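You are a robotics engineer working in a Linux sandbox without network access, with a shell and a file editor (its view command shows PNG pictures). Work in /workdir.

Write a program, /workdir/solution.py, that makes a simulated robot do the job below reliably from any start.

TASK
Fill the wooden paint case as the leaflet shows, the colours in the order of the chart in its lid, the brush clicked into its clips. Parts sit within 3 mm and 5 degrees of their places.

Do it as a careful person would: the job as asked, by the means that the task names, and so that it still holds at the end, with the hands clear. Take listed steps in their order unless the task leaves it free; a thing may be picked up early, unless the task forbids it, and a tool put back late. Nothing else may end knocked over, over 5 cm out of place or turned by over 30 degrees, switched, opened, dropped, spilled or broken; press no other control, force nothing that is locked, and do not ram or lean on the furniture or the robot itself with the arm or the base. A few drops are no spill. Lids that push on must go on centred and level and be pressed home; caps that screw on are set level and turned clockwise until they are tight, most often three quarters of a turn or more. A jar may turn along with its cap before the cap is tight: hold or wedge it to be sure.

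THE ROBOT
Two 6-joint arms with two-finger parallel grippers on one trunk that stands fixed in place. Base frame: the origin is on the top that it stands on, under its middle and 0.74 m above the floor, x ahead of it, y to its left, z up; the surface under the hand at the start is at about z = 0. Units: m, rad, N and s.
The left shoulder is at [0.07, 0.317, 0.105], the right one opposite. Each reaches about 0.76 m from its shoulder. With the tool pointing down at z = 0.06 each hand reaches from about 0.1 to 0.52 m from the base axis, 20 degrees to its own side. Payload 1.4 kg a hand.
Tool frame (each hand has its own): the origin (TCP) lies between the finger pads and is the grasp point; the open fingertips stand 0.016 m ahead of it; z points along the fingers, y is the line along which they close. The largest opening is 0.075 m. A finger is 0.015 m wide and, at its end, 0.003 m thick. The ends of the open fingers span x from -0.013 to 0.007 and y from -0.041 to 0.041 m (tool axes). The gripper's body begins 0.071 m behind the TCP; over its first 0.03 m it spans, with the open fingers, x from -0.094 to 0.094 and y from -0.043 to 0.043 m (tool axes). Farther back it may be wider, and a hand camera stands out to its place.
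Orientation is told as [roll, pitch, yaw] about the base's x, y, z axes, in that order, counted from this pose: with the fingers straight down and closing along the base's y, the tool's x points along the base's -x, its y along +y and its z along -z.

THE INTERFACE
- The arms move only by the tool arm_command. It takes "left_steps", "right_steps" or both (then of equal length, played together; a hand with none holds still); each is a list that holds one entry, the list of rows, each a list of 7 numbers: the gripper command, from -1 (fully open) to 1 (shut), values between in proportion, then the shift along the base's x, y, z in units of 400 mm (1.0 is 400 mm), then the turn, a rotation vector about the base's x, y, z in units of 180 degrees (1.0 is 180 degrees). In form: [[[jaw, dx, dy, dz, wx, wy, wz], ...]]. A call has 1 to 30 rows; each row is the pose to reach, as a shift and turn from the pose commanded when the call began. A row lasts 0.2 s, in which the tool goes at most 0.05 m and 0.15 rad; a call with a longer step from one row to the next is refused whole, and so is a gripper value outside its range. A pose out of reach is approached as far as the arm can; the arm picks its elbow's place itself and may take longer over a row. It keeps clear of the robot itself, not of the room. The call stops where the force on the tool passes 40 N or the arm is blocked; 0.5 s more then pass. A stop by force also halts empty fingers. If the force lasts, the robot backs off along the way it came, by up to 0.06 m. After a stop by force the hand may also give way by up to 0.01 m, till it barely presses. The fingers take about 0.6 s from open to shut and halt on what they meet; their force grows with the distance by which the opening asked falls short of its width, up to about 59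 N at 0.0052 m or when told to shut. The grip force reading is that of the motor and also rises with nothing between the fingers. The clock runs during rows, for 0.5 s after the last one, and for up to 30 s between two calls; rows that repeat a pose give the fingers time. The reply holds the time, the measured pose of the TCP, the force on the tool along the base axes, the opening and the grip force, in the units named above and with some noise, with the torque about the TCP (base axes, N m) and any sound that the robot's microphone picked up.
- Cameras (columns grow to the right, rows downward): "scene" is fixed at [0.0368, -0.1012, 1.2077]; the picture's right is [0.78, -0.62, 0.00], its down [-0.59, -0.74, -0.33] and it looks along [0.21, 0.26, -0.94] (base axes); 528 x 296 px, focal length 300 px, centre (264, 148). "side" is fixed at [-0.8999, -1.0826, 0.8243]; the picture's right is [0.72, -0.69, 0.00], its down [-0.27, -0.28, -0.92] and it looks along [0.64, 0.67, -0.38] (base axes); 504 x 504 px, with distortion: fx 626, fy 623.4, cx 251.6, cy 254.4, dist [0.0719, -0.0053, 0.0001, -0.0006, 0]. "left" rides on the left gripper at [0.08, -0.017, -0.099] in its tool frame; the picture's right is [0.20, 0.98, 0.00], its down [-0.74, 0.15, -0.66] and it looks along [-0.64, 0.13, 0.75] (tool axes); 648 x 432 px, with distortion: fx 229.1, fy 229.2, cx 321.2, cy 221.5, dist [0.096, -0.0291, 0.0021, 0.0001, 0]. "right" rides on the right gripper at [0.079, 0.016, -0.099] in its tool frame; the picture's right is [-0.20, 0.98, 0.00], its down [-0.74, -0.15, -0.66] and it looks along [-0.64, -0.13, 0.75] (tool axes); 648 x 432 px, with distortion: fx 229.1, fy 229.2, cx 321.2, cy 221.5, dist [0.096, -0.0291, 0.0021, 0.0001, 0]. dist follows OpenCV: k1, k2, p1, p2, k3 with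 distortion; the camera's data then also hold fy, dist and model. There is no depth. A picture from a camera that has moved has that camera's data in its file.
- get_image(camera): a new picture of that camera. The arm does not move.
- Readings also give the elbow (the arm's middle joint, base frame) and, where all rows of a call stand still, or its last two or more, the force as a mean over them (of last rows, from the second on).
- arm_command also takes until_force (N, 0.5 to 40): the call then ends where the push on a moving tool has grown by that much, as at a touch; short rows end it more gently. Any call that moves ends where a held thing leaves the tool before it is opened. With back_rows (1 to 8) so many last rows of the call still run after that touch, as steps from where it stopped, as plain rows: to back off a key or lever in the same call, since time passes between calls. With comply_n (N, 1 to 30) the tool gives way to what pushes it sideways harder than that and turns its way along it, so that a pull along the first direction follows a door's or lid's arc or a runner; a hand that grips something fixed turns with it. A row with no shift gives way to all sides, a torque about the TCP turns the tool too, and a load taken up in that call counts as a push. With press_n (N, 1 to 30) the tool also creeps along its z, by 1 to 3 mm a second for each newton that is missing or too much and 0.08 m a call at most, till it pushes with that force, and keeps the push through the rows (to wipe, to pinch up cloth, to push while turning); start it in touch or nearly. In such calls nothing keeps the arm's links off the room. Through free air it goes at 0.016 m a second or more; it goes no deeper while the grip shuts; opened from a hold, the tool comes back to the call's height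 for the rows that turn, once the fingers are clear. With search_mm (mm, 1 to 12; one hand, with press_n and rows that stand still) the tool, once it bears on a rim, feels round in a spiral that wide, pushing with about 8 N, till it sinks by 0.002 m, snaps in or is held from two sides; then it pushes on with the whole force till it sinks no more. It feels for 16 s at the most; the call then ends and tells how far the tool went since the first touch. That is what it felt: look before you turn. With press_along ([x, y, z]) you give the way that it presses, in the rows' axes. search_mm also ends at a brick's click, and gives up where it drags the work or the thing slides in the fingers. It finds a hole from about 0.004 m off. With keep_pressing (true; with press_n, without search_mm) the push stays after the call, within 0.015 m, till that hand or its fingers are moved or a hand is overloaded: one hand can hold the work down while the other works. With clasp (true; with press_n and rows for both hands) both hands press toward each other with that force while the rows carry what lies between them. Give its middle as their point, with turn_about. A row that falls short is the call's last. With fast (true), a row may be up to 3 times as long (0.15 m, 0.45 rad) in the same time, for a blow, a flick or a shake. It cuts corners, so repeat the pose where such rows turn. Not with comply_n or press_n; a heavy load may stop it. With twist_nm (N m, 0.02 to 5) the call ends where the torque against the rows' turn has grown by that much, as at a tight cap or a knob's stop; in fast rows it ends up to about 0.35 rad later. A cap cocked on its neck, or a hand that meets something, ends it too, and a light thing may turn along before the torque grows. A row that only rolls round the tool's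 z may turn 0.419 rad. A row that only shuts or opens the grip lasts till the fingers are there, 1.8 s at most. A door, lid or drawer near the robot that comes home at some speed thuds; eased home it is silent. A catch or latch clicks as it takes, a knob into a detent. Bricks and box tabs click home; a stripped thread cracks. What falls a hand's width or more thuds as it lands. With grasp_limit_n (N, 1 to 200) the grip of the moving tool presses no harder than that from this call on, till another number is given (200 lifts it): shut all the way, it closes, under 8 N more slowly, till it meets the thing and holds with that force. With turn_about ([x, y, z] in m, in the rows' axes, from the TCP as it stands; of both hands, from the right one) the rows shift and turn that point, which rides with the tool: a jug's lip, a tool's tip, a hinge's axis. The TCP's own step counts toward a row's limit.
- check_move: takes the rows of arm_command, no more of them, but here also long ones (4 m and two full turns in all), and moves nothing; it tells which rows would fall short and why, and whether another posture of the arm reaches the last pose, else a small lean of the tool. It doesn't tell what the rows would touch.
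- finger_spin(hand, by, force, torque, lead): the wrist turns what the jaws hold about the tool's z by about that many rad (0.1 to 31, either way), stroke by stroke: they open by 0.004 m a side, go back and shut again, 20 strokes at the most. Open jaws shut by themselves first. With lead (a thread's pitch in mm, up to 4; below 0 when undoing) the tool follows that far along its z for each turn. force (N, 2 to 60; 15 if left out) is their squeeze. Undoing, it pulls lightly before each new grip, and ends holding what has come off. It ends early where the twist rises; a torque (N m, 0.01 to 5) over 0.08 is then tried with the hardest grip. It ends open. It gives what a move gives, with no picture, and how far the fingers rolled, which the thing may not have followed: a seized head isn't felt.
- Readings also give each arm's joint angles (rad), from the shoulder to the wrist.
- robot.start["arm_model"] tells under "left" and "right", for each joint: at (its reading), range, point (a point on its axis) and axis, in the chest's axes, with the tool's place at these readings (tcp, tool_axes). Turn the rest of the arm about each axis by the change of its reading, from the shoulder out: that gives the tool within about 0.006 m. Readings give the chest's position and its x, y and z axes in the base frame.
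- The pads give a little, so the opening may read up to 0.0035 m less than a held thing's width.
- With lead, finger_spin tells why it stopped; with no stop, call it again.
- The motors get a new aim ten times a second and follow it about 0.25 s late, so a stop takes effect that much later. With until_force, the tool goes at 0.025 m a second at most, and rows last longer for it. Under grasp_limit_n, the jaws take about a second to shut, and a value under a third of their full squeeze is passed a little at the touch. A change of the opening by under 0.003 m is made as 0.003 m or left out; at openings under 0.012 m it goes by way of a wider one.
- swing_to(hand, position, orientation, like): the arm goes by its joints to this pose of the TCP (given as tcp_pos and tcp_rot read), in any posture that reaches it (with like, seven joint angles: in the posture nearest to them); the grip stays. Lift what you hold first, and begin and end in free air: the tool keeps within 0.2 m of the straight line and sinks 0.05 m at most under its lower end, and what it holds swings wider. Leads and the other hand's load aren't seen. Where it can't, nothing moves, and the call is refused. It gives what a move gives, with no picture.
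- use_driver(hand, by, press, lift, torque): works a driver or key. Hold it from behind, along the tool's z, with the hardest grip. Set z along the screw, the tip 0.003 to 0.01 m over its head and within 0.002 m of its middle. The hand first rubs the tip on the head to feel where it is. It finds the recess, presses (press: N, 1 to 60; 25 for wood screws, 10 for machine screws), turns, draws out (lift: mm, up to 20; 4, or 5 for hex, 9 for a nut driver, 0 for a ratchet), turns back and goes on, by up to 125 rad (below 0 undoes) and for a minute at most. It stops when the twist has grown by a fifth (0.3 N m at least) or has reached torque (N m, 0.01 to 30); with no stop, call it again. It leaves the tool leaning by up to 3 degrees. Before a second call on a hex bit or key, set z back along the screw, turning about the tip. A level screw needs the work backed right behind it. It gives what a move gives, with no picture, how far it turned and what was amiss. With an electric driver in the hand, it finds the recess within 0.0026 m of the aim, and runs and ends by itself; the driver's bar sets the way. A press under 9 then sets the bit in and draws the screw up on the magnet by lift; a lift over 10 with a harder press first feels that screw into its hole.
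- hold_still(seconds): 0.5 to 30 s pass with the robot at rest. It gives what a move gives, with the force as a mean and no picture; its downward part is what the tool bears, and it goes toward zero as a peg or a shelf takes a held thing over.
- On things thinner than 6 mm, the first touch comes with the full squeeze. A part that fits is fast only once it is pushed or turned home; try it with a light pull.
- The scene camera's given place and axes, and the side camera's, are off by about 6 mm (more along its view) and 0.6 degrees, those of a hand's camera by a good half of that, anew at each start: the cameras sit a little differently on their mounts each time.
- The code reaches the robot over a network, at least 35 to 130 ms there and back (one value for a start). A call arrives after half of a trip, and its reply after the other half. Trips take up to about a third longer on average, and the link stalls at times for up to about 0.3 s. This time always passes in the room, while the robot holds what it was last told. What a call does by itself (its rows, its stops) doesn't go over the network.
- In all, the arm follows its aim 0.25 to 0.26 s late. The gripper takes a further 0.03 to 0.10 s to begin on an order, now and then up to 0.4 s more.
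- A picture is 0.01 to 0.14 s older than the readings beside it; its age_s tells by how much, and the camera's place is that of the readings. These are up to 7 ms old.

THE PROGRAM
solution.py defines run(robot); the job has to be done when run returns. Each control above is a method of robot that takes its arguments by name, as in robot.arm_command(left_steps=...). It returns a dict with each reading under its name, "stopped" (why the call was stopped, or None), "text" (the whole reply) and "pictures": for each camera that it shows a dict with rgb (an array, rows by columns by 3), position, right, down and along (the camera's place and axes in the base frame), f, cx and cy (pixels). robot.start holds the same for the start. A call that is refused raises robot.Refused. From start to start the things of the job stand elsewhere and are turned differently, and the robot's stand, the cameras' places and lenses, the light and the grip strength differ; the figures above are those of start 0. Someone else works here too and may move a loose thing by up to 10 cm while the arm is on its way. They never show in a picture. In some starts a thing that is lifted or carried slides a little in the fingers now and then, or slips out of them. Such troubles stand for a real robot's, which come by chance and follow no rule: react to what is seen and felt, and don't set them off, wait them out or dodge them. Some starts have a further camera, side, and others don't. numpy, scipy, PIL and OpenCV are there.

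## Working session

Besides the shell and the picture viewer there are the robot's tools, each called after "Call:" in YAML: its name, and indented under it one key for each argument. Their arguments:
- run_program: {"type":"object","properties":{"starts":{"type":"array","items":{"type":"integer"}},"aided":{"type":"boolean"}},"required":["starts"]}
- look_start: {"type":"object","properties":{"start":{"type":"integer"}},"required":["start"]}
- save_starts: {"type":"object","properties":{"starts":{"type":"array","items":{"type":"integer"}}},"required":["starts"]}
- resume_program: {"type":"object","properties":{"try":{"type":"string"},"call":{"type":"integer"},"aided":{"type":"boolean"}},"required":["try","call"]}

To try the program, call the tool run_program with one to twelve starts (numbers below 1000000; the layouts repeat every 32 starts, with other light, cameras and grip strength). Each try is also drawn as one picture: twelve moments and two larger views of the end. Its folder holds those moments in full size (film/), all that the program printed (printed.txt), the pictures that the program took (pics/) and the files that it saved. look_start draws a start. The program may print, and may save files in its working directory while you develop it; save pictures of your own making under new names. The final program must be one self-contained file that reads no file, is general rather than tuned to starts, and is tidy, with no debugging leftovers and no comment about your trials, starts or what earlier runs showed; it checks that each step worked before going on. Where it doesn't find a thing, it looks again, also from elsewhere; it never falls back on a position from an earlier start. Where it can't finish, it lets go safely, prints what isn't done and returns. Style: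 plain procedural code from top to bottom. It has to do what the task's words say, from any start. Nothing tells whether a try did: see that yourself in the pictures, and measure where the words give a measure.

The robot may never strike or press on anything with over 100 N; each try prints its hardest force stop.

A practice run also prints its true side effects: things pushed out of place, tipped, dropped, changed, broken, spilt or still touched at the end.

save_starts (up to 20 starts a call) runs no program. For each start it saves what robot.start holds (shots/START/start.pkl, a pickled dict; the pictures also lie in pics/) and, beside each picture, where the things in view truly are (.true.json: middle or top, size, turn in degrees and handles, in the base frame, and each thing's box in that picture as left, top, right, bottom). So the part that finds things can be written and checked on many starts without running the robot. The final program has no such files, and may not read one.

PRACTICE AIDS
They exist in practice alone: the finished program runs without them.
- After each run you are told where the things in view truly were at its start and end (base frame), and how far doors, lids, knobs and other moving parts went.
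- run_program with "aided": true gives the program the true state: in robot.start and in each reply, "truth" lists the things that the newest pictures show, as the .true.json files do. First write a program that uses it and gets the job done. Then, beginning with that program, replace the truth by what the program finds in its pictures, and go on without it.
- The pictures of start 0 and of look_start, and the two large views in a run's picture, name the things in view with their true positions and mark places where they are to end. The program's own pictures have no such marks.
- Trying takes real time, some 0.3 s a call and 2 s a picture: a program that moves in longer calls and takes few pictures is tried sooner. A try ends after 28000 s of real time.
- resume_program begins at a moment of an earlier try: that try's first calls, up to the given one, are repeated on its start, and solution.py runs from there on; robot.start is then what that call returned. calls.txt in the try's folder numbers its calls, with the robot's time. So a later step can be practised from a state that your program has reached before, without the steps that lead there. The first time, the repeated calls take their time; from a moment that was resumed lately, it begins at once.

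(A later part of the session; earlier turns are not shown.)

```bash
cd /workdir; cat src/g_find.py src/h_survey.py
```

```text
# ---------------------------------------------------------------- finding things by their colours

def probes(points, *labels):
    """Points of a thing (mm) with the colours that they may show."""
    return np.array(points, float) * MM, np.isin(np.arange(7), labels)


def outline(half_x, half_y, z, count=4):
    along = np.linspace(-1, 1, count)
    return np.vstack([grid(along * half_x, [-half_y, half_y], [z]), grid([-half_x, half_x], along[1:-1] * half_y, [z])])


def on_lid(x, y, z):
    return apply(LID, grid(x, y, z) * MM) / MM


def on_sheet(y, z):
    return apply(SHEET, grid([0], y, z) * MM) / MM


ROUND = circle(0, 0, 1, 0, 0, 12)[:, :3] / MM
PROBES = {
    'case': [probes(np.vstack([outline(143, 72, 24, 5), outline(100, 30, 10, 3)]), WOOD, PINK),
             probes(on_lid([-140, -50, 50, 140], [12], [146]), WOOD, PINK),
             probes(np.vstack([grid([-120, -40, 40, 120], [-88], [12]), grid([-160, 160], [-50, 0, 50], [12])]), TABLE)],
    'leaflet': [probes(on_sheet(np.linspace(-202, 202, 6), [10, 30]), PALE), probes(on_sheet([-202, 202], [80, 160, 240]), PALE),
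                probes(on_sheet([-135, -100, -65, 80, 120], [70]), WOOD, PINK, OTHER),
                probes(grid([-7, -25], np.linspace(-200, 200, 5), [0]), TABLE),
                probes(grid([5, 20], [218, 235], [6]), TABLE), probes(grid([5, 20], [-218, -235], [6]), TABLE)],
    'insert': [probes(np.vstack([outline(106, 66, 10, 5), outline(70, 12, 10, 3)]), PALE),
               probes(np.vstack([outline(116, 76, 6, 5), outline(130, 90, 6)]), TABLE, WOOD)],
    'eraser': [probes(np.vstack([outline(18, 5, 25), outline(18, 5, 12, 2)]), PINK),
               probes(np.vstack([outline(24, 12, 27), outline(26, 14, 10, 2)]), TABLE, PALE, WOOD, OTHER)],
    'dipper': [probes(np.vstack([ROUND * 17.5, ROUND[::3] * 8]) + [0, 0, 34], PALE, OTHER),
               probes(ROUND * 23 + [0, 0, 34], TABLE, WOOD)],
    'brush': [probes(grid([-50, -30, -10, 10, 30], [0], [0]), GREEN), probes(grid(np.linspace(-78, 37, 12), [0], [0]), GREEN, OTHER),
              probes(grid([45, 55, 65, 75], [0], [0]), WOOD, PINK),
              probes(np.vstack([grid([-75, -55, 55, 75], [-7, 7], [0]), grid([-91, 91], [0], [0])]), TABLE, PALE)],
}


def agreement(kind, views, poses):
    """For each pose and each group of probes, how well the views bear it out (0.5 where unseen)."""
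    points = apply(poses, np.vstack([p for p, _ in PROBES[kind]]))
    allowed = np.vstack([np.tile(a, (len(p), 1)) for p, a in PROBES[kind]])
    votes, count = np.zeros((2,) + points.shape[:2])
    centres = poses[:, :3, 3] + [0, 0, .015]
    for view in views:
        ray = view.pose[:3, 3] - centres
        weight = np.minimum(1, (.3 / norm(ray)) ** 2) * np.clip(ray[:, 2] / norm(ray) / .3 - 1, 0, 1)
        use = np.flatnonzero((weight > .05) & ~hidden(view.pose[None, :3, 3], centres, tall_blocks(kind))[0])
        P = apply(inv(view.pose), points[use])
        uv = np.clip(pixels(view, P) + .5, 0, np.array(view.labels.shape[::-1]) - 1).astype(int)
        labels = view.labels[uv[..., 1], uv[..., 0]] * (P[..., 2] > .03)
        votes[use] += weight[use, None] * allowed[np.arange(len(allowed)), labels]
        count[use] += weight[use, None] * (labels > 0)
    share = (votes + .02) / (count + .04)
    ends = np.cumsum([len(p) for p, _ in PROBES[kind]])
    return np.stack([group.mean(1) for group in np.split(share, ends[:-1], 1)], 1)


def vacant(poses, name):
    """Whether these poses lie on the table and off all other things."""
    balls = np.c_[poses[:, :2, 3], np.full(len(poses), .008), np.full(len(poses), .005)]
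    on_table = (poses[:, :2, 3] @ WALL_NORMALS < world.table_reach - .06 * (name == 'leaflet')).all(1)
    return (distances(balls[:, None], standing(skip=[name])) > 0) & on_table & (poses[:, 0, 3] > -.1)


def search(thing, views, rest=np.eye(4), near=None):
    """The pose, resting as given, in which the views show this thing best, and its agreement."""
    points, allowed = PROBES[thing.kind][0]
    points = apply(rest, points)
    seeds = []
    for view in views:
        spots = np.argwhere(allowed[view.labels[::2, ::2]])[:, ::-1] * 2.
        if len(spots):
            ground, steep = on_level(view, spots[RANDOM.integers(len(spots), size=min(2000, 3 * len(spots)))], points[:, 2].mean())
            seeds += list(ground[steep > .4])
    seeds = np.reshape(seeds, (-1, 3))
    yaws = RANDOM.uniform(-np.pi, np.pi, len(seeds)) / (3 if thing.kind == 'leaflet' else 1)
    anchor = points[RANDOM.integers(len(points), size=len(seeds))]
    poses = flat(seeds[:, 0], seeds[:, 1], yaws) @ shift(-anchor[:, 0], -anchor[:, 1], 0)
    if near is not None:
        poses = poses[norm(poses[:, :2, 3] - near[:2, 3]) < .16]
    poses = RANDOM.permutation(poses[vacant(poses, thing.name)])[:4000] if len(poses) else poses
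    if not len(poses):
        return None, 0
    scores = agreement(thing.kind, views, poses @ rest).mean(1)
    size = np.ptp(points[:, :2], axis=0).max()
    for step, keep in enumerate((40, 30, 20, 10, 6, 4, 3, 2, 1)):
        poses = poses[np.argsort(-scores)[:keep]]
        jolt = RANDOM.normal(size=(3, len(poses), 20 + 6 * step)) * .65 ** step
        jolt[:, :, 0] = 0
        tries = poses[:, None] @ flat(.12 * size * jolt[0], .12 * size * jolt[1], .3 * jolt[2])
        scores = agreement(thing.kind, views, tries.reshape(-1, 4, 4) @ rest).mean(1) * vacant(tries.reshape(-1, 4, 4), thing.name)
        scores = scores.reshape(tries.shape[:2])
        poses, scores = tries[np.arange(len(poses)), scores.argmax(1)], scores.max(1)
    return poses[0] @ rest, scores[0]


# The colours of the chart, in its order, as they look where the table looks like TABLE_COLOUR.
CHART = {'yellow': (221, 194, 37), 'orange': (222, 111, 47), 'red': (197, 56, 52), 'pink': (215, 99, 146),
         'purple': (89, 54, 131), 'blue': (57, 78, 155), 'teal': (52, 145, 144), 'green': (70, 132, 67),
         'gold': (190, 142, 59), 'beige': (214, 185, 143), 'brown': (104, 71, 58), 'grey': (124, 124, 127),
         'black': (41, 40, 39), 'white': (229, 225, 218)}
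TABLE_COLOUR = np.array([128, 142, 156.])


def colour_misfit(view, rgb):
    """How far a colour in this view is from each colour of the chart."""
    warm, green, bright = view.table - tints(TABLE_COLOUR)
    balanced = (rgb + 8) / np.exp([bright - green + warm / 2, bright, bright - green - warm / 2])
    return norm((tints(balanced + 14) - tints(np.array(list(CHART.values())) + 22.)) * [1, 1.3, .8])


def labels_at(view, points):
    uv = np.clip(project(view, points) + .5, 0, np.array(view.labels.shape[::-1]) - 1).astype(int)
    return view.labels[uv[..., 1], uv[..., 0]]


def loose_pans(view):
    """Pans that stand on the table in this view, each with its pose and its colour."""
    pans = []
    for patch in paint_patches(view):
        around = labels_at(view, apply(patch.pose, outline(22, 28, 12, 5) * MM))
        if (around == TABLE).sum() >= max(5, .45 * (around != UNSEEN).sum()):
            seen = inv(view.pose) @ patch.pose
            fit = fit_edges(view, seen, edges_of('pan', seen), spread_of(2, 4, 2, 6))
            misfit = colour_misfit(view, patch.colour)
            if fit.support > (.45 if misfit[-1] == misfit.min() else .75):
                pans.append(Bag(view=view, seen=fit.pose, support=fit.support, misfit=misfit))
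    return pans



# ---------------------------------------------------------------- finding a part that has been dropped

FACES = np.array([np.eye(4), spin(1, np.pi)] + [spin(axis, angle) for axis in (0, 1) for angle in (np.pi / 2, -np.pi / 2)])


def trace_edges(view):
    """Note the picture's edge pixels and, for eight directions, how far each pixel is from an edge that runs that way."""
    smooth = cv2.GaussianBlur(np.sqrt(np.float32(view.rgb) + 10) * 2, (0, 0), .7)
    dx, dy = (cv2.Sobel(smooth, cv2.CV_32F, k, 1 - k) for k in (1, 0))
    channel = (dx ** 2 + dy ** 2).argmax(2)[..., None]
    dx, dy = (np.take_along_axis(d, channel, 2)[..., 0] for d in (dx, dy))
    thin = (cv2.Canny(np.int16(16 * dx), np.int16(16 * dy), 40, 80, L2gradient=True) > 0) & (view.mask > 0)
    view.edge_pixels, angle = np.argwhere(thin)[:, ::-1] * 1., np.arctan2(dy, dx)
    view.to_edge = np.float16([cv2.distanceTransform(np.uint8(~thin | (np.abs(np.sin(angle - way)) < .92)), cv2.DIST_L2, 3).clip(0, 99)
                               for way in np.arange(8) * np.pi / 8])


def edge_agreement(thing, views, poses, tolerance, count=60):
    """For each pose of a small part, the share of its edges that the views show to within the tolerance."""
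    edges = SOLIDS[thing.kind][np.linspace(0, len(SOLIDS[thing.kind]) - 1, count).astype(int)]
    middles = (poses @ BLOCKS[thing.kind][0][0])[:, :3, 3]
    blocks = standing([thing.name])
    found, total = np.full(len(poses), .03 * count), np.full(len(poses), .1 * count)
    for view in views:
        eye, seen = view.pose[:3, 3], inv(view.pose) @ poses
        P = apply(seen, edges[:, :3])
        uv = pixels(view, P)
        step = pixels(view, apply(seen, edges[:, :3] + 1e-4 * edges[:, 3:6])) - uv
        way = np.round(np.arctan2(step[..., 1], step[..., 0]) * 8 / np.pi).astype(int) % 8
        u, v = np.moveaxis(np.clip(uv + .5, 0, np.array(view.mask.shape[::-1]) - 1).astype(int), -1, 0)
        weight = np.minimum(1, (.25 / norm(eye - middles)) ** 2) * ~hidden(eye[None], middles + [0, 0, .005], blocks)[0]
        weight = weight[:, None] * showing(edges, apply(inv(poses), [eye])[:, 0]) * view.mask[v, u] * (P[..., 2] > .03)
        found += (weight / (1 + (view.to_edge[way, v, u] * P[..., 2] / view.focal[0] / tolerance) ** 2)).sum(1)
        total += weight.sum(1)
    return found / total


def paint_shown(thing, views, pose):
    """Positive if the views show a pan's paint where it should be and not on its bottom, negative if the other way round."""
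    votes = []
    for view, (z, side) in [(view, face) for view in views for face in ((.016, 1), (0, -1))]:
        point = apply(pose, [[0, 0, z]])
        ray = view.pose[:3, 3] - point[0]
        if side * ray @ pose[:3, 2] > .3 * norm(ray) and in_sight(view, point, standing([thing.name]))[0]:
            misfit = colour_misfit(view, sample(view.rgb, project(view, point))[0])
            votes.append(side * np.clip(misfit[-1] - misfit[list(CHART).index(thing.name)], -.3, .3))
    return np.sum(votes) / (len(votes) + .5)


def search_fallen(thing, views):
    """The pose, on any of its faces, in which the views show a part best near where it fell; and its agreement."""
    blocks = [(pose, half + .004, rounding) for pose, half, rounding in standing([thing.name])]
    seeds = []
    for view in views:
        if not hasattr(view, 'to_edge'):
            trace_edges(view)
        points, steep = on_level(view, view.edge_pixels, .012)
        points = points[steep > .4]
        seeds += list(points[~hidden(view.pose[None, :3, 3], points, blocks)[0]])
    seeds = np.reshape(seeds, (-1, 3))
    seeds = seeds[vacant(shift(*seeds.T), thing.name)] if len(seeds) else seeds
    if not len(seeds):
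        return None, 0
    chance = np.exp(-norm((seeds - thing.last[:3, 3])[:, :2]) / .05)
    seeds = seeds[RANDOM.choice(len(seeds), 1500, p=chance / chance.sum())] + RANDOM.normal(size=(1500, 3)) * .007
    best = []
    for rest in grounded(thing.kind, FACES):
        poses = flat(seeds[:, 0], seeds[:, 1], RANDOM.uniform(-np.pi, np.pi, len(seeds)))
        scores = edge_agreement(thing, views, poses @ rest, .004, 36)
        for step, keep in enumerate((24, 12, 8, 5, 3, 2, 1, 1)):
            poses = poses[np.argsort(-scores)[:keep]]
            jolt = RANDOM.normal(size=(3, len(poses), 24 + 4 * step)) * .68 ** step
            jolt[:, :, 0] = 0
            tries = (poses[:, None] @ flat(.004 * jolt[0], .004 * jolt[1], .25 * jolt[2])).reshape(-1, 4, 4)
            scores = edge_agreement(thing, views, tries @ rest, .0012 + .002 * .6 ** step, 50 + 10 * step)
            scores = (scores * vacant(tries, thing.name)).reshape(len(poses), -1)
            poses, scores = tries.reshape(len(poses), -1, 4, 4)[np.arange(len(poses)), scores.argmax(1)], scores.max(1)
        paint = paint_shown(thing, views, poses[0] @ rest) if thing.kind == 'pan' else 0
        best.append((poses[0] @ rest, scores[0] + .3 * paint))
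    return max(best, key=lambda entry: entry[1])


# ---------------------------------------------------------------- looking over the table

CELLS = grid(np.arange(.02, .8, .035), np.arange(-.84, .85, .035), [.01])


def look(arm):
    return as_view(world.robot.get_image(camera=arm.name)['pictures'][arm.name], arm)


def measure(view, thing, pose, spread):
    """Fit a thing that is thought to be at this pose; None if too little of it is in sight."""
    edges = edges_of(thing.kind, inv(view.pose) @ pose, thing.fallen)
    seen = in_sight(view, apply(pose, edges[:, :3]), standing(skip=[thing.name]) + placed(thing.kind, pose))
    if seen.sum() < 16:
        return None
    fit = fit_edges(view, inv(view.pose) @ pose, edges[seen], spread)
    fit.view, fit.share, fit.place = view, seen.mean(), view.pose @ fit.pose
    return fit


def missing():
    return [thing for thing in world.things.values() if thing.pose is None and thing.kind in SUPPORT and not thing.fallen]


def find_thing(thing, views):
    """Search for a thing by its colours, and make sure of it by its edges."""
    for height in (.017, .004) if thing.kind == 'brush' else (0,):
        pose, score = search(thing, views, shift(0, 0, height))
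        if score < .75:
            continue
        if thing.kind == 'leaflet':
            return pose
        nearest = sorted(views, key=lambda view: norm((view.pose - pose)[:3, 3]))[:7]
        fits = [measure(view, thing, pose, spread_of(4, 1.5, .5, 4)) for view in nearest]
        fits = [fit for fit in fits if fit and fit.share > .3 and fit.support > SUPPORT[thing.kind]]
        if fits:
            return level(max(fits, key=lambda fit: fit.share * fit.support).place, height)
    return None


def find_pans(views):
    """Give the colours that are missing to the pans that stand where nothing is known to be."""
    pans = [pan for view in views for pan in view.pans if abs((view.pose @ pan.seen)[2, 3]) < .009]
    pans.sort(key=lambda pan: norm(pan.seen[:3, 3]) / pan.support)
    groups = []
    for pan in pans:
        pose = level(pan.view.pose @ pan.seen)
        near = [group for group in groups if norm((group.pose - pose)[:2, 3]) < .022]
        if near:
            near[0].misfits.append(pan.misfit)
        elif vacant(pose[None], None)[0]:
            groups.append(Bag(pose=pose, misfits=[pan.misfit]))
    wanted = [k for k, name in enumerate(CHART) if world.things[name].pose is None and not world.things[name].fallen]
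    if groups and wanted:
        cost = np.array([np.median(group.misfits, 0)[wanted] + .08 / len(group.misfits) for group in groups])
        for i, j in zip(*linear_sum_assignment(np.minimum(cost, .45))):
            if cost[i, j] < .45:
                world.things[list(CHART)[wanted[j]]].pose = groups[i].pose


def identify(views):
    for view in views:
        if not hasattr(view, 'pans'):
            view.pans = loose_pans(view)
    for thing in missing():
        pose = None if thing.kind == 'pan' else find_thing(thing, views)
        if pose is not None:
            thing.pose = pose if thing.last is None else thing.last
            set_pose(thing, pose)
            if thing.kind == 'brush' and pose[2, 3] > .01:
                world.things['rest'].pose = level(pose)
    find_pans(views)


def look_further(arms, views, weights):
    """Take one more picture, of the wanted part of the table that these views show worst."""
    if views:
        weights = weights * (1 - .7 * sight_quality(np.array([v.pose for v in views]), CELLS, tall_blocks())).prod(0)
    outlooks = [outlook for arm in arms for outlook in best_outlooks(arm, CELLS, weights)]
    for _, arm, q in sorted(outlooks, key=lambda outlook: -outlook[0]):
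        try:
            travel(arm, q, None if arm.held else FULL_OPEN)
        except Trouble:
            continue
        views.append(look(arm))
        return


def within_reach(arms):
    """Weights for the table's cells: things lie mostly in front of the arms."""
    distance = np.min([norm(CELLS - arm.base[:3, 3]) for arm in arms], 0)
    on_table = (CELLS[:, :2] @ WALL_NORMALS < world.table_reach).all(1)
    return on_table * np.clip((.74 - distance) / .2, 0, 1) * np.clip((.82 - np.abs(CELLS[:, 1])) / .3, 0, 1)


def calibrate_on_colours():
    """First calibration: the fingers show how each camera sits, and pans of one colour are the same pan."""
    for view in world.views:
        fit = fit_edges(view, inv(true_mount(view.arm)), finger_edges(view.width), spread_of(3, 3, .25, .25))
        if fit.support > .6:
            world.sightings.append(Bag(**vars(fit), view=view, body=None))
    world.leniency = 3e4
    calibrate(3)
    for view in world.views:
        view.mask = open_area(view)
        view.pans = loose_pans(view)
    for k in range(len(CHART)):
        pans = [pan for view in world.views for pan in view.pans if pan.misfit.argmin() == k]
        if len(pans) > 1:
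            poses = np.array([pan.view.pose @ pan.seen for pan in pans])
            apart = norm(poses[:, None, :2, 3] - poses[:, :2, 3])
            middle = np.minimum(apart, .08).sum(1).argmin()
            body = Bag(pose=level(poses[middle]), error=np.zeros(6))
            for pan, pose, distance in zip(pans, poses, apart[middle]):
                if distance < .08:
                    seen = pan.seen @ spin(2, np.pi * (np.cos(heading(pose) - heading(body.pose)) < 0))
                    fit = fit_edges(pan.view, seen, edges_of('pan', seen), spread_of(1, 6, 3, 3))
                    world.sightings.append(Bag(**vars(fit), view=pan.view, body=body))
    world.leniency = 3e4
    calibrate(12)


def contents():
    return [thing for thing in world.things.values() if thing.done]


def set_pose(thing, pose):
    """The case and what sits in it move as one."""
    group = [world.things['case']] + contents()
    change = pose @ inv(thing.pose)
    for other in group if any(thing is member for member in group) else [thing]:
        other.pose = change @ other.pose


def lose(thing):
    thing.last = thing.last if thing.pose is None else thing.pose
    thing.pose, thing.body, thing.done = None, None, False


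def add_sightings(view, spread):
    """Note where this view shows the things that stand on the table; returns those that should be in it but are not."""
    gone = []
    for thing in world.things.values():
        if thing.kind in SUPPORT and thing.pose is not None and not thing.done and not thing.held:
            far = norm((view.pose - thing.pose)[:3, 3])
            if thing.body is None and thing.kind in ('case', 'insert', 'pan') and abs(thing.pose[2, 3]) < .004:
                thing.body = Bag(pose=level(thing.pose), error=np.zeros(6))
            fit = far < .55 and measure(view, thing, thing.body.pose if thing.body else thing.pose, spread)
            if fit and thing.body and fit.support > .6 and fit.share > .3:
                world.sightings.append(Bag(**vars(fit), body=thing.body))
            elif fit and fit.support < .7 * SUPPORT[thing.kind] and fit.share > .7 and far < .26:
                gone.append(thing)
    return gone


def recalibrate(rounds):
    calibrate(rounds)
    for thing in world.things.values():
        if thing.body:
            set_pose(thing, thing.body.pose)


def calibrate_on_things():
    """Second calibration, on every thing that has been found in every picture that shows it."""
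    world.sightings, world.leniency = [s for s in world.sightings if not s.body], 300
    for thing in world.things.values():
        thing.body = None
    for view in world.views:
        add_sightings(view, spread_of(2, 2, .7, 2))
    recalibrate(6)


def learn_from(view):
    """Refine the calibration on a picture taken at work, and notice things that have been moved."""
    for thing in world.things.values():
        if thing.body and norm((thing.pose - thing.body.pose)[:2, 3]) > .005:
            thing.body = None
    for old in world.views:
        old.rgb = old.mask = old.labels = None
    world.views.append(view)
    gone = add_sightings(view, spread_of(3, 3, .7, 2))
    if len(world.views) > 60:
        old = world.views.pop(30)
        world.sightings = [s for s in world.sightings if s.view is not old]
    world.leniency = 100
    recalibrate(3)
    view.pose = true_tool(view.arm, view.q) @ true_mount(view.arm)
    for thing in gone:
        lose(thing)
    if gone:
        identify([view])


def survey():
    """Calibrate the arms and find all things."""
    for arm in world.arms:
        views = []
        for _ in range(9):
            look_further([arm], views, within_reach([arm]) * (CELLS[:, 1] * arm.side > -.2))
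            world.views += views[-1:]
    calibrate_on_colours()
    for view in world.views:
        extend_table(view)
    leaflet = world.things['leaflet']
    for attempt in range(10):
        for name in CHART:
            world.things[name].pose = None
        identify(world.views)
        if leaflet.pose is None:
            leaflet.pose = find_thing(leaflet, world.views)
        world.surveyed = world.things['case'].pose is not None and (leaflet.pose is not None or attempt > 3)
        calibrate_on_things()
        if world.surveyed and not missing():
            break
        look_further(world.arms, world.views, within_reach(world.arms))


def around(pose, radius=.1):
    return np.exp(-(norm(CELLS - pose[:3, 3]) / radius) ** 2)
```

```bash
cd /workdir; cat src/i_plan.py src/z_run.py
```

```text
# ---------------------------------------------------------------- planning how a part gets to its place

HOVER = .035
PICK_GAP, PLACE_GAP, SLACK = .008, .002, .002
CASE_PLAY = .042  # how far the case may end from where it stood
LIFTS = np.array([0, .01, .022, HOVER])
HOME, AGAINST, DIPPED, READY, ABOVE = range(5)


def seat(kind, parent, place, leads, tilt, dip, ready, turn=0):
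    """The ways into a place in the parent (mm, degrees), each as the poses from HOME to ABOVE and one for drawing back.

    The places have hardly any play. So a part comes down short of its place with its leading end
    tilted in, slides on until that end meets the wall, and levels out along that wall.
    """
    stages = np.array([[.5, 0, 0], [1.5, dip, 1], [-2.5, dip, 1], [-2.5, ready, 1], [-2.5, HOVER / MM, 1], [0, 25, 0]])
    stages = shift(stages[:, 0] * MM * (tilt > 0), 0, stages[:, 1] * MM) @ spin(1, stages[:, 2] * tilt * DEG)
    home = flat(place[0] * MM, place[1] * MM, 0, place[2] * MM)
    return Bag(parent=parent, home=home @ spin(2, turn * DEG), leads=np.repeat(leads, len(TURNS[kind])) * DEG,
               paths=np.array([home @ spin(2, lead * DEG) @ stages @ spin(2, (turn - lead) * DEG) @ same
                               for lead in leads for same in TURNS[kind]]))


SEATS = {'insert': seat('insert', 'case', (-32.3, 0, 6.5), [180], 1, 12, 25),
         **{name: seat('pan', 'insert', (x, y, 4), (90, 270), 8, 3.7, 12) for name, (x, y) in zip(CHART, WELLS)},
         'first dipper': seat('dipper', 'case', (110, 46, 7.6), (0, 90, 180, 270), 8, 11.5, 18),
         'second dipper': seat('dipper', 'case', (110, -2, 7.6), (0, 90, 180, 270), 8, 11.5, 18),
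         'eraser': seat('eraser', 'case', (110, -50, 7.6), (0, 180), 8, 9.4, 18),
         'brush': seat('brush', 'insert', (0, 0, 28), [0], 0, 6, 11, turn=180)}


def strain(arm, tools, widths, blocks, slack=0.):
    """Cost of each series of tool poses: it rises near obstacles and joint limits, and is infinite beyond them."""
    widths = np.broadcast_to(widths, tools.shape[:-3])
    cost = np.zeros(widths.shape)
    for stage in np.moveaxis(tools, -3, 0):
        live = np.isfinite(cost)
        q = readings_for(arm, stage[live])
        room, margin = clearance(arm, q, widths[live], blocks), np.minimum(q - LOWER, UPPER - q).min(-1)
        here = 3 * np.exp(-np.maximum(room, -slack) / .002) + 3 * np.exp(-np.abs(margin) / .04) + np.abs(q[:, 4])
        cost[live] = np.maximum(cost[live], np.where((room > -slack) & (margin > .02 * (not slack)), here, np.inf))
    return cost


def ways_out(tools):
    """Straight up, or back along the fingers."""
    return np.stack([np.broadcast_to([0., 0., 1.], tools.shape[:-2] + (3,)), -tools[..., :3, 2]])


def pick_costs(arm, thing, poses, grips, blocks):
    """Costs of picking the part up, by way out, pose, turn and grip; and the tool poses."""
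    tools = poses[:, None, None] @ TURNS[thing.kind][:, None] @ grips['pose']
    series = along(ways_out(tools)[..., None, :], LIFTS[:, None]) @ tools[..., None, :, :]
    return strain(arm, series, grips['width'] + PICK_GAP, blocks) + grips['cost'], tools


def put_costs(arm, paths, grips, blocks, slack=0.):
    """Costs of following each path with each grip."""
    return strain(arm, paths[:, None] @ grips['pose'][:, None], grips['width'] + PLACE_GAP, blocks, slack)


def seat_paths(thing):
    place = SEATS[thing.name]
    return world.things[place.parent].pose @ place.paths


def seat_costs(arm, thing):
    return put_costs(arm, seat_paths(thing), GRIPS[thing.kind], obstacles(arm, [thing.name])).min(0)


def free_spots(thing):
    """Paths down to some free spots of the table, and what it costs to take the part on from each to its seat."""
    reach = np.min([norm(CELLS - arm.base[:3, 3]) for arm in world.arms], 0)
    cells = RANDOM.permutation(CELLS[(reach > .17) & (reach < .45) & (CELLS[:, 0] > .12) & (np.abs(CELLS[:, 1]) < .5)])
    yaws = np.arange(0, {'dipper': 1, 'brush': 360}.get(thing.kind, 180), 30) * DEG
    poses = flat(cells[:, :1], cells[:, 1:2], yaws, .004 * (thing.kind == 'brush'))
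    points = apply(poses, surface_points(thing.kind))
    blocks = standing([thing.name]) + [block((-160, 160), (-135, 0), (0, 30), pose=world.things['case'].pose)]
    room = distances(np.concatenate([points, 0 * points[..., :1]], -1), blocks)
    poses = poses.reshape(-1, 4, 4)[np.argsort(-room.ravel(), kind='stable')[:min((room > .012).sum(), 20 * len(yaws))]]
    onward = 40 + 100 * norm((poses - seat_paths(thing)[0, HOME])[:, :2, 3])
    for arm in world.arms:
        to_seat = seat_costs(arm, thing)
        useful = np.argsort(to_seat + GRIPS[thing.kind]['cost'])[:min(8, np.isfinite(to_seat).sum())]
        if len(useful) and len(poses):
            cost = pick_costs(arm, thing, poses, GRIPS[thing.kind][useful], obstacles(arm, [thing.name]))[0]
            onward = np.minimum(onward, (cost + to_seat[useful]).min((0, 2, 3)))
    return shift(0, 0, LIFTS) @ poses[:, None], onward


def best_pick(thing, grips, later_costs):
    """The cheapest way to pick the part up, given what it costs to go on with each grip; None if there is none."""
    best = None
    for arm in world.arms:
        pose = settled(thing.pose)
        cost, tools = pick_costs(arm, thing, pose[None], grips, obstacles(arm, [thing.name]))
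        for hold in thing.holds_tried:
            cost += 1.5 * np.exp(-((grips['pose'] - hold)[:, :3, :3] ** 2).sum((1, 2)) / .1)
        least = cost.min((0, 1, 2))
        useful = np.argsort(least)[:min(30, np.isfinite(least).sum())]
        if len(useful):
            cost = cost[..., useful] + later_costs(arm, useful)
            way, _, turn, k = np.unravel_index(cost.argmin(), cost.shape)
            if cost.min() < (best.cost if best else np.inf):
                tool = tools[0, turn, useful[k]]
                best = Bag(arm=arm, cost=cost.min(), hold=inv(pose) @ tool, grip=grips[useful[k]], way=ways_out(tool)[way])
    return best


def plan_pick(thing, direct=True):
    """Take the part straight to its seat if that is easy enough, or else to a spot where it can be gripped anew."""
    if thing.fallen:
        pick = best_pick(thing, fallen_grips(thing), lambda arm, useful: 0)
        return pick and Bag(**vars(pick), spots=free_spots(thing))
    grips = GRIPS[thing.kind]
    pick = best_pick(thing, grips, lambda arm, useful: seat_costs(arm, thing)[useful]) if direct else None
    if pick:
        pick.spots = None
        if pick.cost < 7:
            return pick
    paths, onward = free_spots(thing)

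    def by_spot(arm, useful):
        put = put_costs(arm, (paths[:, None] @ TURNS[thing.kind][:, None]).reshape(-1, len(LIFTS), 4, 4), grips[useful],
                        obstacles(arm, [thing.name]))
        return (put + np.repeat(onward, len(TURNS[thing.kind]))[:, None]).min(0, initial=np.inf) + 3

    detour = best_pick(thing, grips, by_spot)
    if not pick and not detour and thing.kind in SMALL:
        grips = rough_grips(thing.kind)
        detour = best_pick(thing, grips, by_spot)
    if detour and (not pick or detour.cost < pick.cost):
        pick, pick.spots = detour, (paths, onward)
    return pick


def lay_out():
    """The things of the job, in the leaflet's order."""
    names = ['case', 'leaflet', 'rest', 'insert', *CHART, 'first dipper', 'second dipper', 'eraser', 'brush']
    world.things = {name: Bag(name=name, kind='pan' if name in CHART else name.split()[-1], pose=None,
                              last=None, body=None, held=False, fallen=False, done=False, holds_tried=[])
                    for name in names}
    world.views, world.sightings, world.surveyed, world.case_shift = [], [], False, np.zeros(3)


def first_glance(robot):
    """The table reaches at least as far as the hands start out, and as far as the scene camera shows it."""
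    hands = np.array([robot.start[name + '_tcp_pos'][:2] for name in ('left', 'right')])
    world.table_reach = (hands @ WALL_NORMALS).max(0) + .1
    extend_table(as_view(robot.start['pictures']['scene']))


def find_fallen(thing, views):
    pose, score = search_fallen(thing, views)
    if score > .6:
        if thing.kind == 'eraser' and pose[2, 2] < -.5:
            pose = level(pose)
        thing.pose, thing.fallen = pose, tilt_of(pose) > 30 * DEG


def seek(thing):
    """Look for a thing that is lost: round its last place first, and then all over the table."""
    case = world.things['case']
    views, weights = [], within_reach(world.arms)
    if thing.last is not None:
        weights = .03 * weights + around(thing.last)
    elif case.pose is not None:
        weights = .1 * weights + sum(around(case.pose @ shift(x, .14, 0), .08) for x in (-.1, 0, .1))
    for count in range(1, 8):
        look_further(world.arms, views, weights)
        identify(views)
        if thing.pose is None and views and thing.name in SEATS and thing.last is not None:
            if world.things[SEATS[thing.name].parent].pose is not None and off_seat(thing, thing.last)[0] < .03:
                check_seat(views[-1], thing)
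            if thing.pose is None and thing.kind in SMALL and count in ((3, 5, 7) if thing.fallen else (7,)):
                find_fallen(thing, views)
        if thing.pose is not None:
            return
    thing.fallen = False


def recover():
    """After a trouble: find out what the hands still hold, put that down safely, and get the fingers clear."""
    for arm in world.arms:
        thing = arm.held
        if thing and arm.width < .003:
            thing.pose, thing.held, arm.held = tool_now(arm) @ thing.in_hand, False, None
            thing.fallen, thing.holds_tried = thing.kind in SMALL, []
            lose(thing)
    for arm in world.arms:
        if arm.astray:
            arm.astray = False
            swing(arm, np.clip(arm.q, LOWER, UPPER))
        if arm.parked:
            continue
        if not arm.held:
            set_jaws(arm, max(arm.opening, arm.width + .006))
        tool = tool_now(arm)
        for up in (shift(0, 0, HOVER) @ tool, tool @ shift(0, 0, -HOVER)):
            q = readings_for(arm, up)
            if tool[2, 3] < .06 and room_for(arm)(q[None]) > room_for(arm)(np.clip(arm.q, LOWER, UPPER)[None]):
                steer(arm, [up])
                break


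def attempt(step, *arguments):
    """Do a step; if it goes wrong, say so and get ready to go on."""
    for action in (lambda: step(*arguments), recover, recover):
        try:
            action()
            return
        except (Trouble, world.robot.Refused) as trouble:
            print(trouble)


def carry_on(thing):
    """Bring a part one stage nearer to its seat."""
    case = world.things['case']
    if case.pose is None:
        seek(case)
    if case.pose is None:
        raise Trouble('the case cannot be found')
    for arm in world.arms:
        if arm.held and not (arm.held is thing and put_in(arm)):
            set_down(arm, free_spots(arm.held))
    if thing.pose is None:
        seek(thing)
    if thing.done:
        return
    pick = None if thing.pose is None else plan_pick(thing)
    if (not pick or pick.cost > 16 and not thing.fallen or case_astray()) and world.things['insert'].done:
        goal = better_case_pose(thing)
        if goal is not None:
            slide_case(goal)
            return
    if not pick:
        raise Trouble(f"the {thing.name} cannot be {'found' if thing.pose is None else 'gripped'}")
    pick_up(thing, pick)
    if pick.spots or not put_in(pick.arm):
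        set_down(pick.arm, pick.spots or free_spots(thing))


def inspect():
    """Look at the case from above and check every part that has been put in."""
    views = []
    for _ in range(3):
        look_further(world.arms, views, around(world.things['case'].pose))
    for thing in contents()[1:]:
        quality = sight_quality(np.array([view.pose for view in views]), thing.pose[None, :3, 3] + [0, 0, .016], tall_blocks())
        check_seat(views[quality.argmax()], thing)


def stand_clear(arm):
    if arm.held:
        set_down(arm, free_spots(arm.held))
    park(arm)


def run(robot):
    lay_out()
    first_glance(robot)
    wake_up(robot)
    survey()
    for _ in range(3):
        for name in SEATS:
            thing = world.things[name]
            for _ in range(8):
                if not thing.done and (name == 'insert' or world.things['insert'].done):
                    attempt(carry_on, thing)
        if world.things['insert'].done and world.things['case'].pose is not None:
            attempt(inspect)
        if len(contents()) == len(SEATS):
            break
    for arm in world.arms:
        attempt(stand_clear, arm)
    left = [name for name in SEATS if not world.things[name].done]
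    print('not done: ' + ', '.join(left) if left else 'The case is filled.')
```

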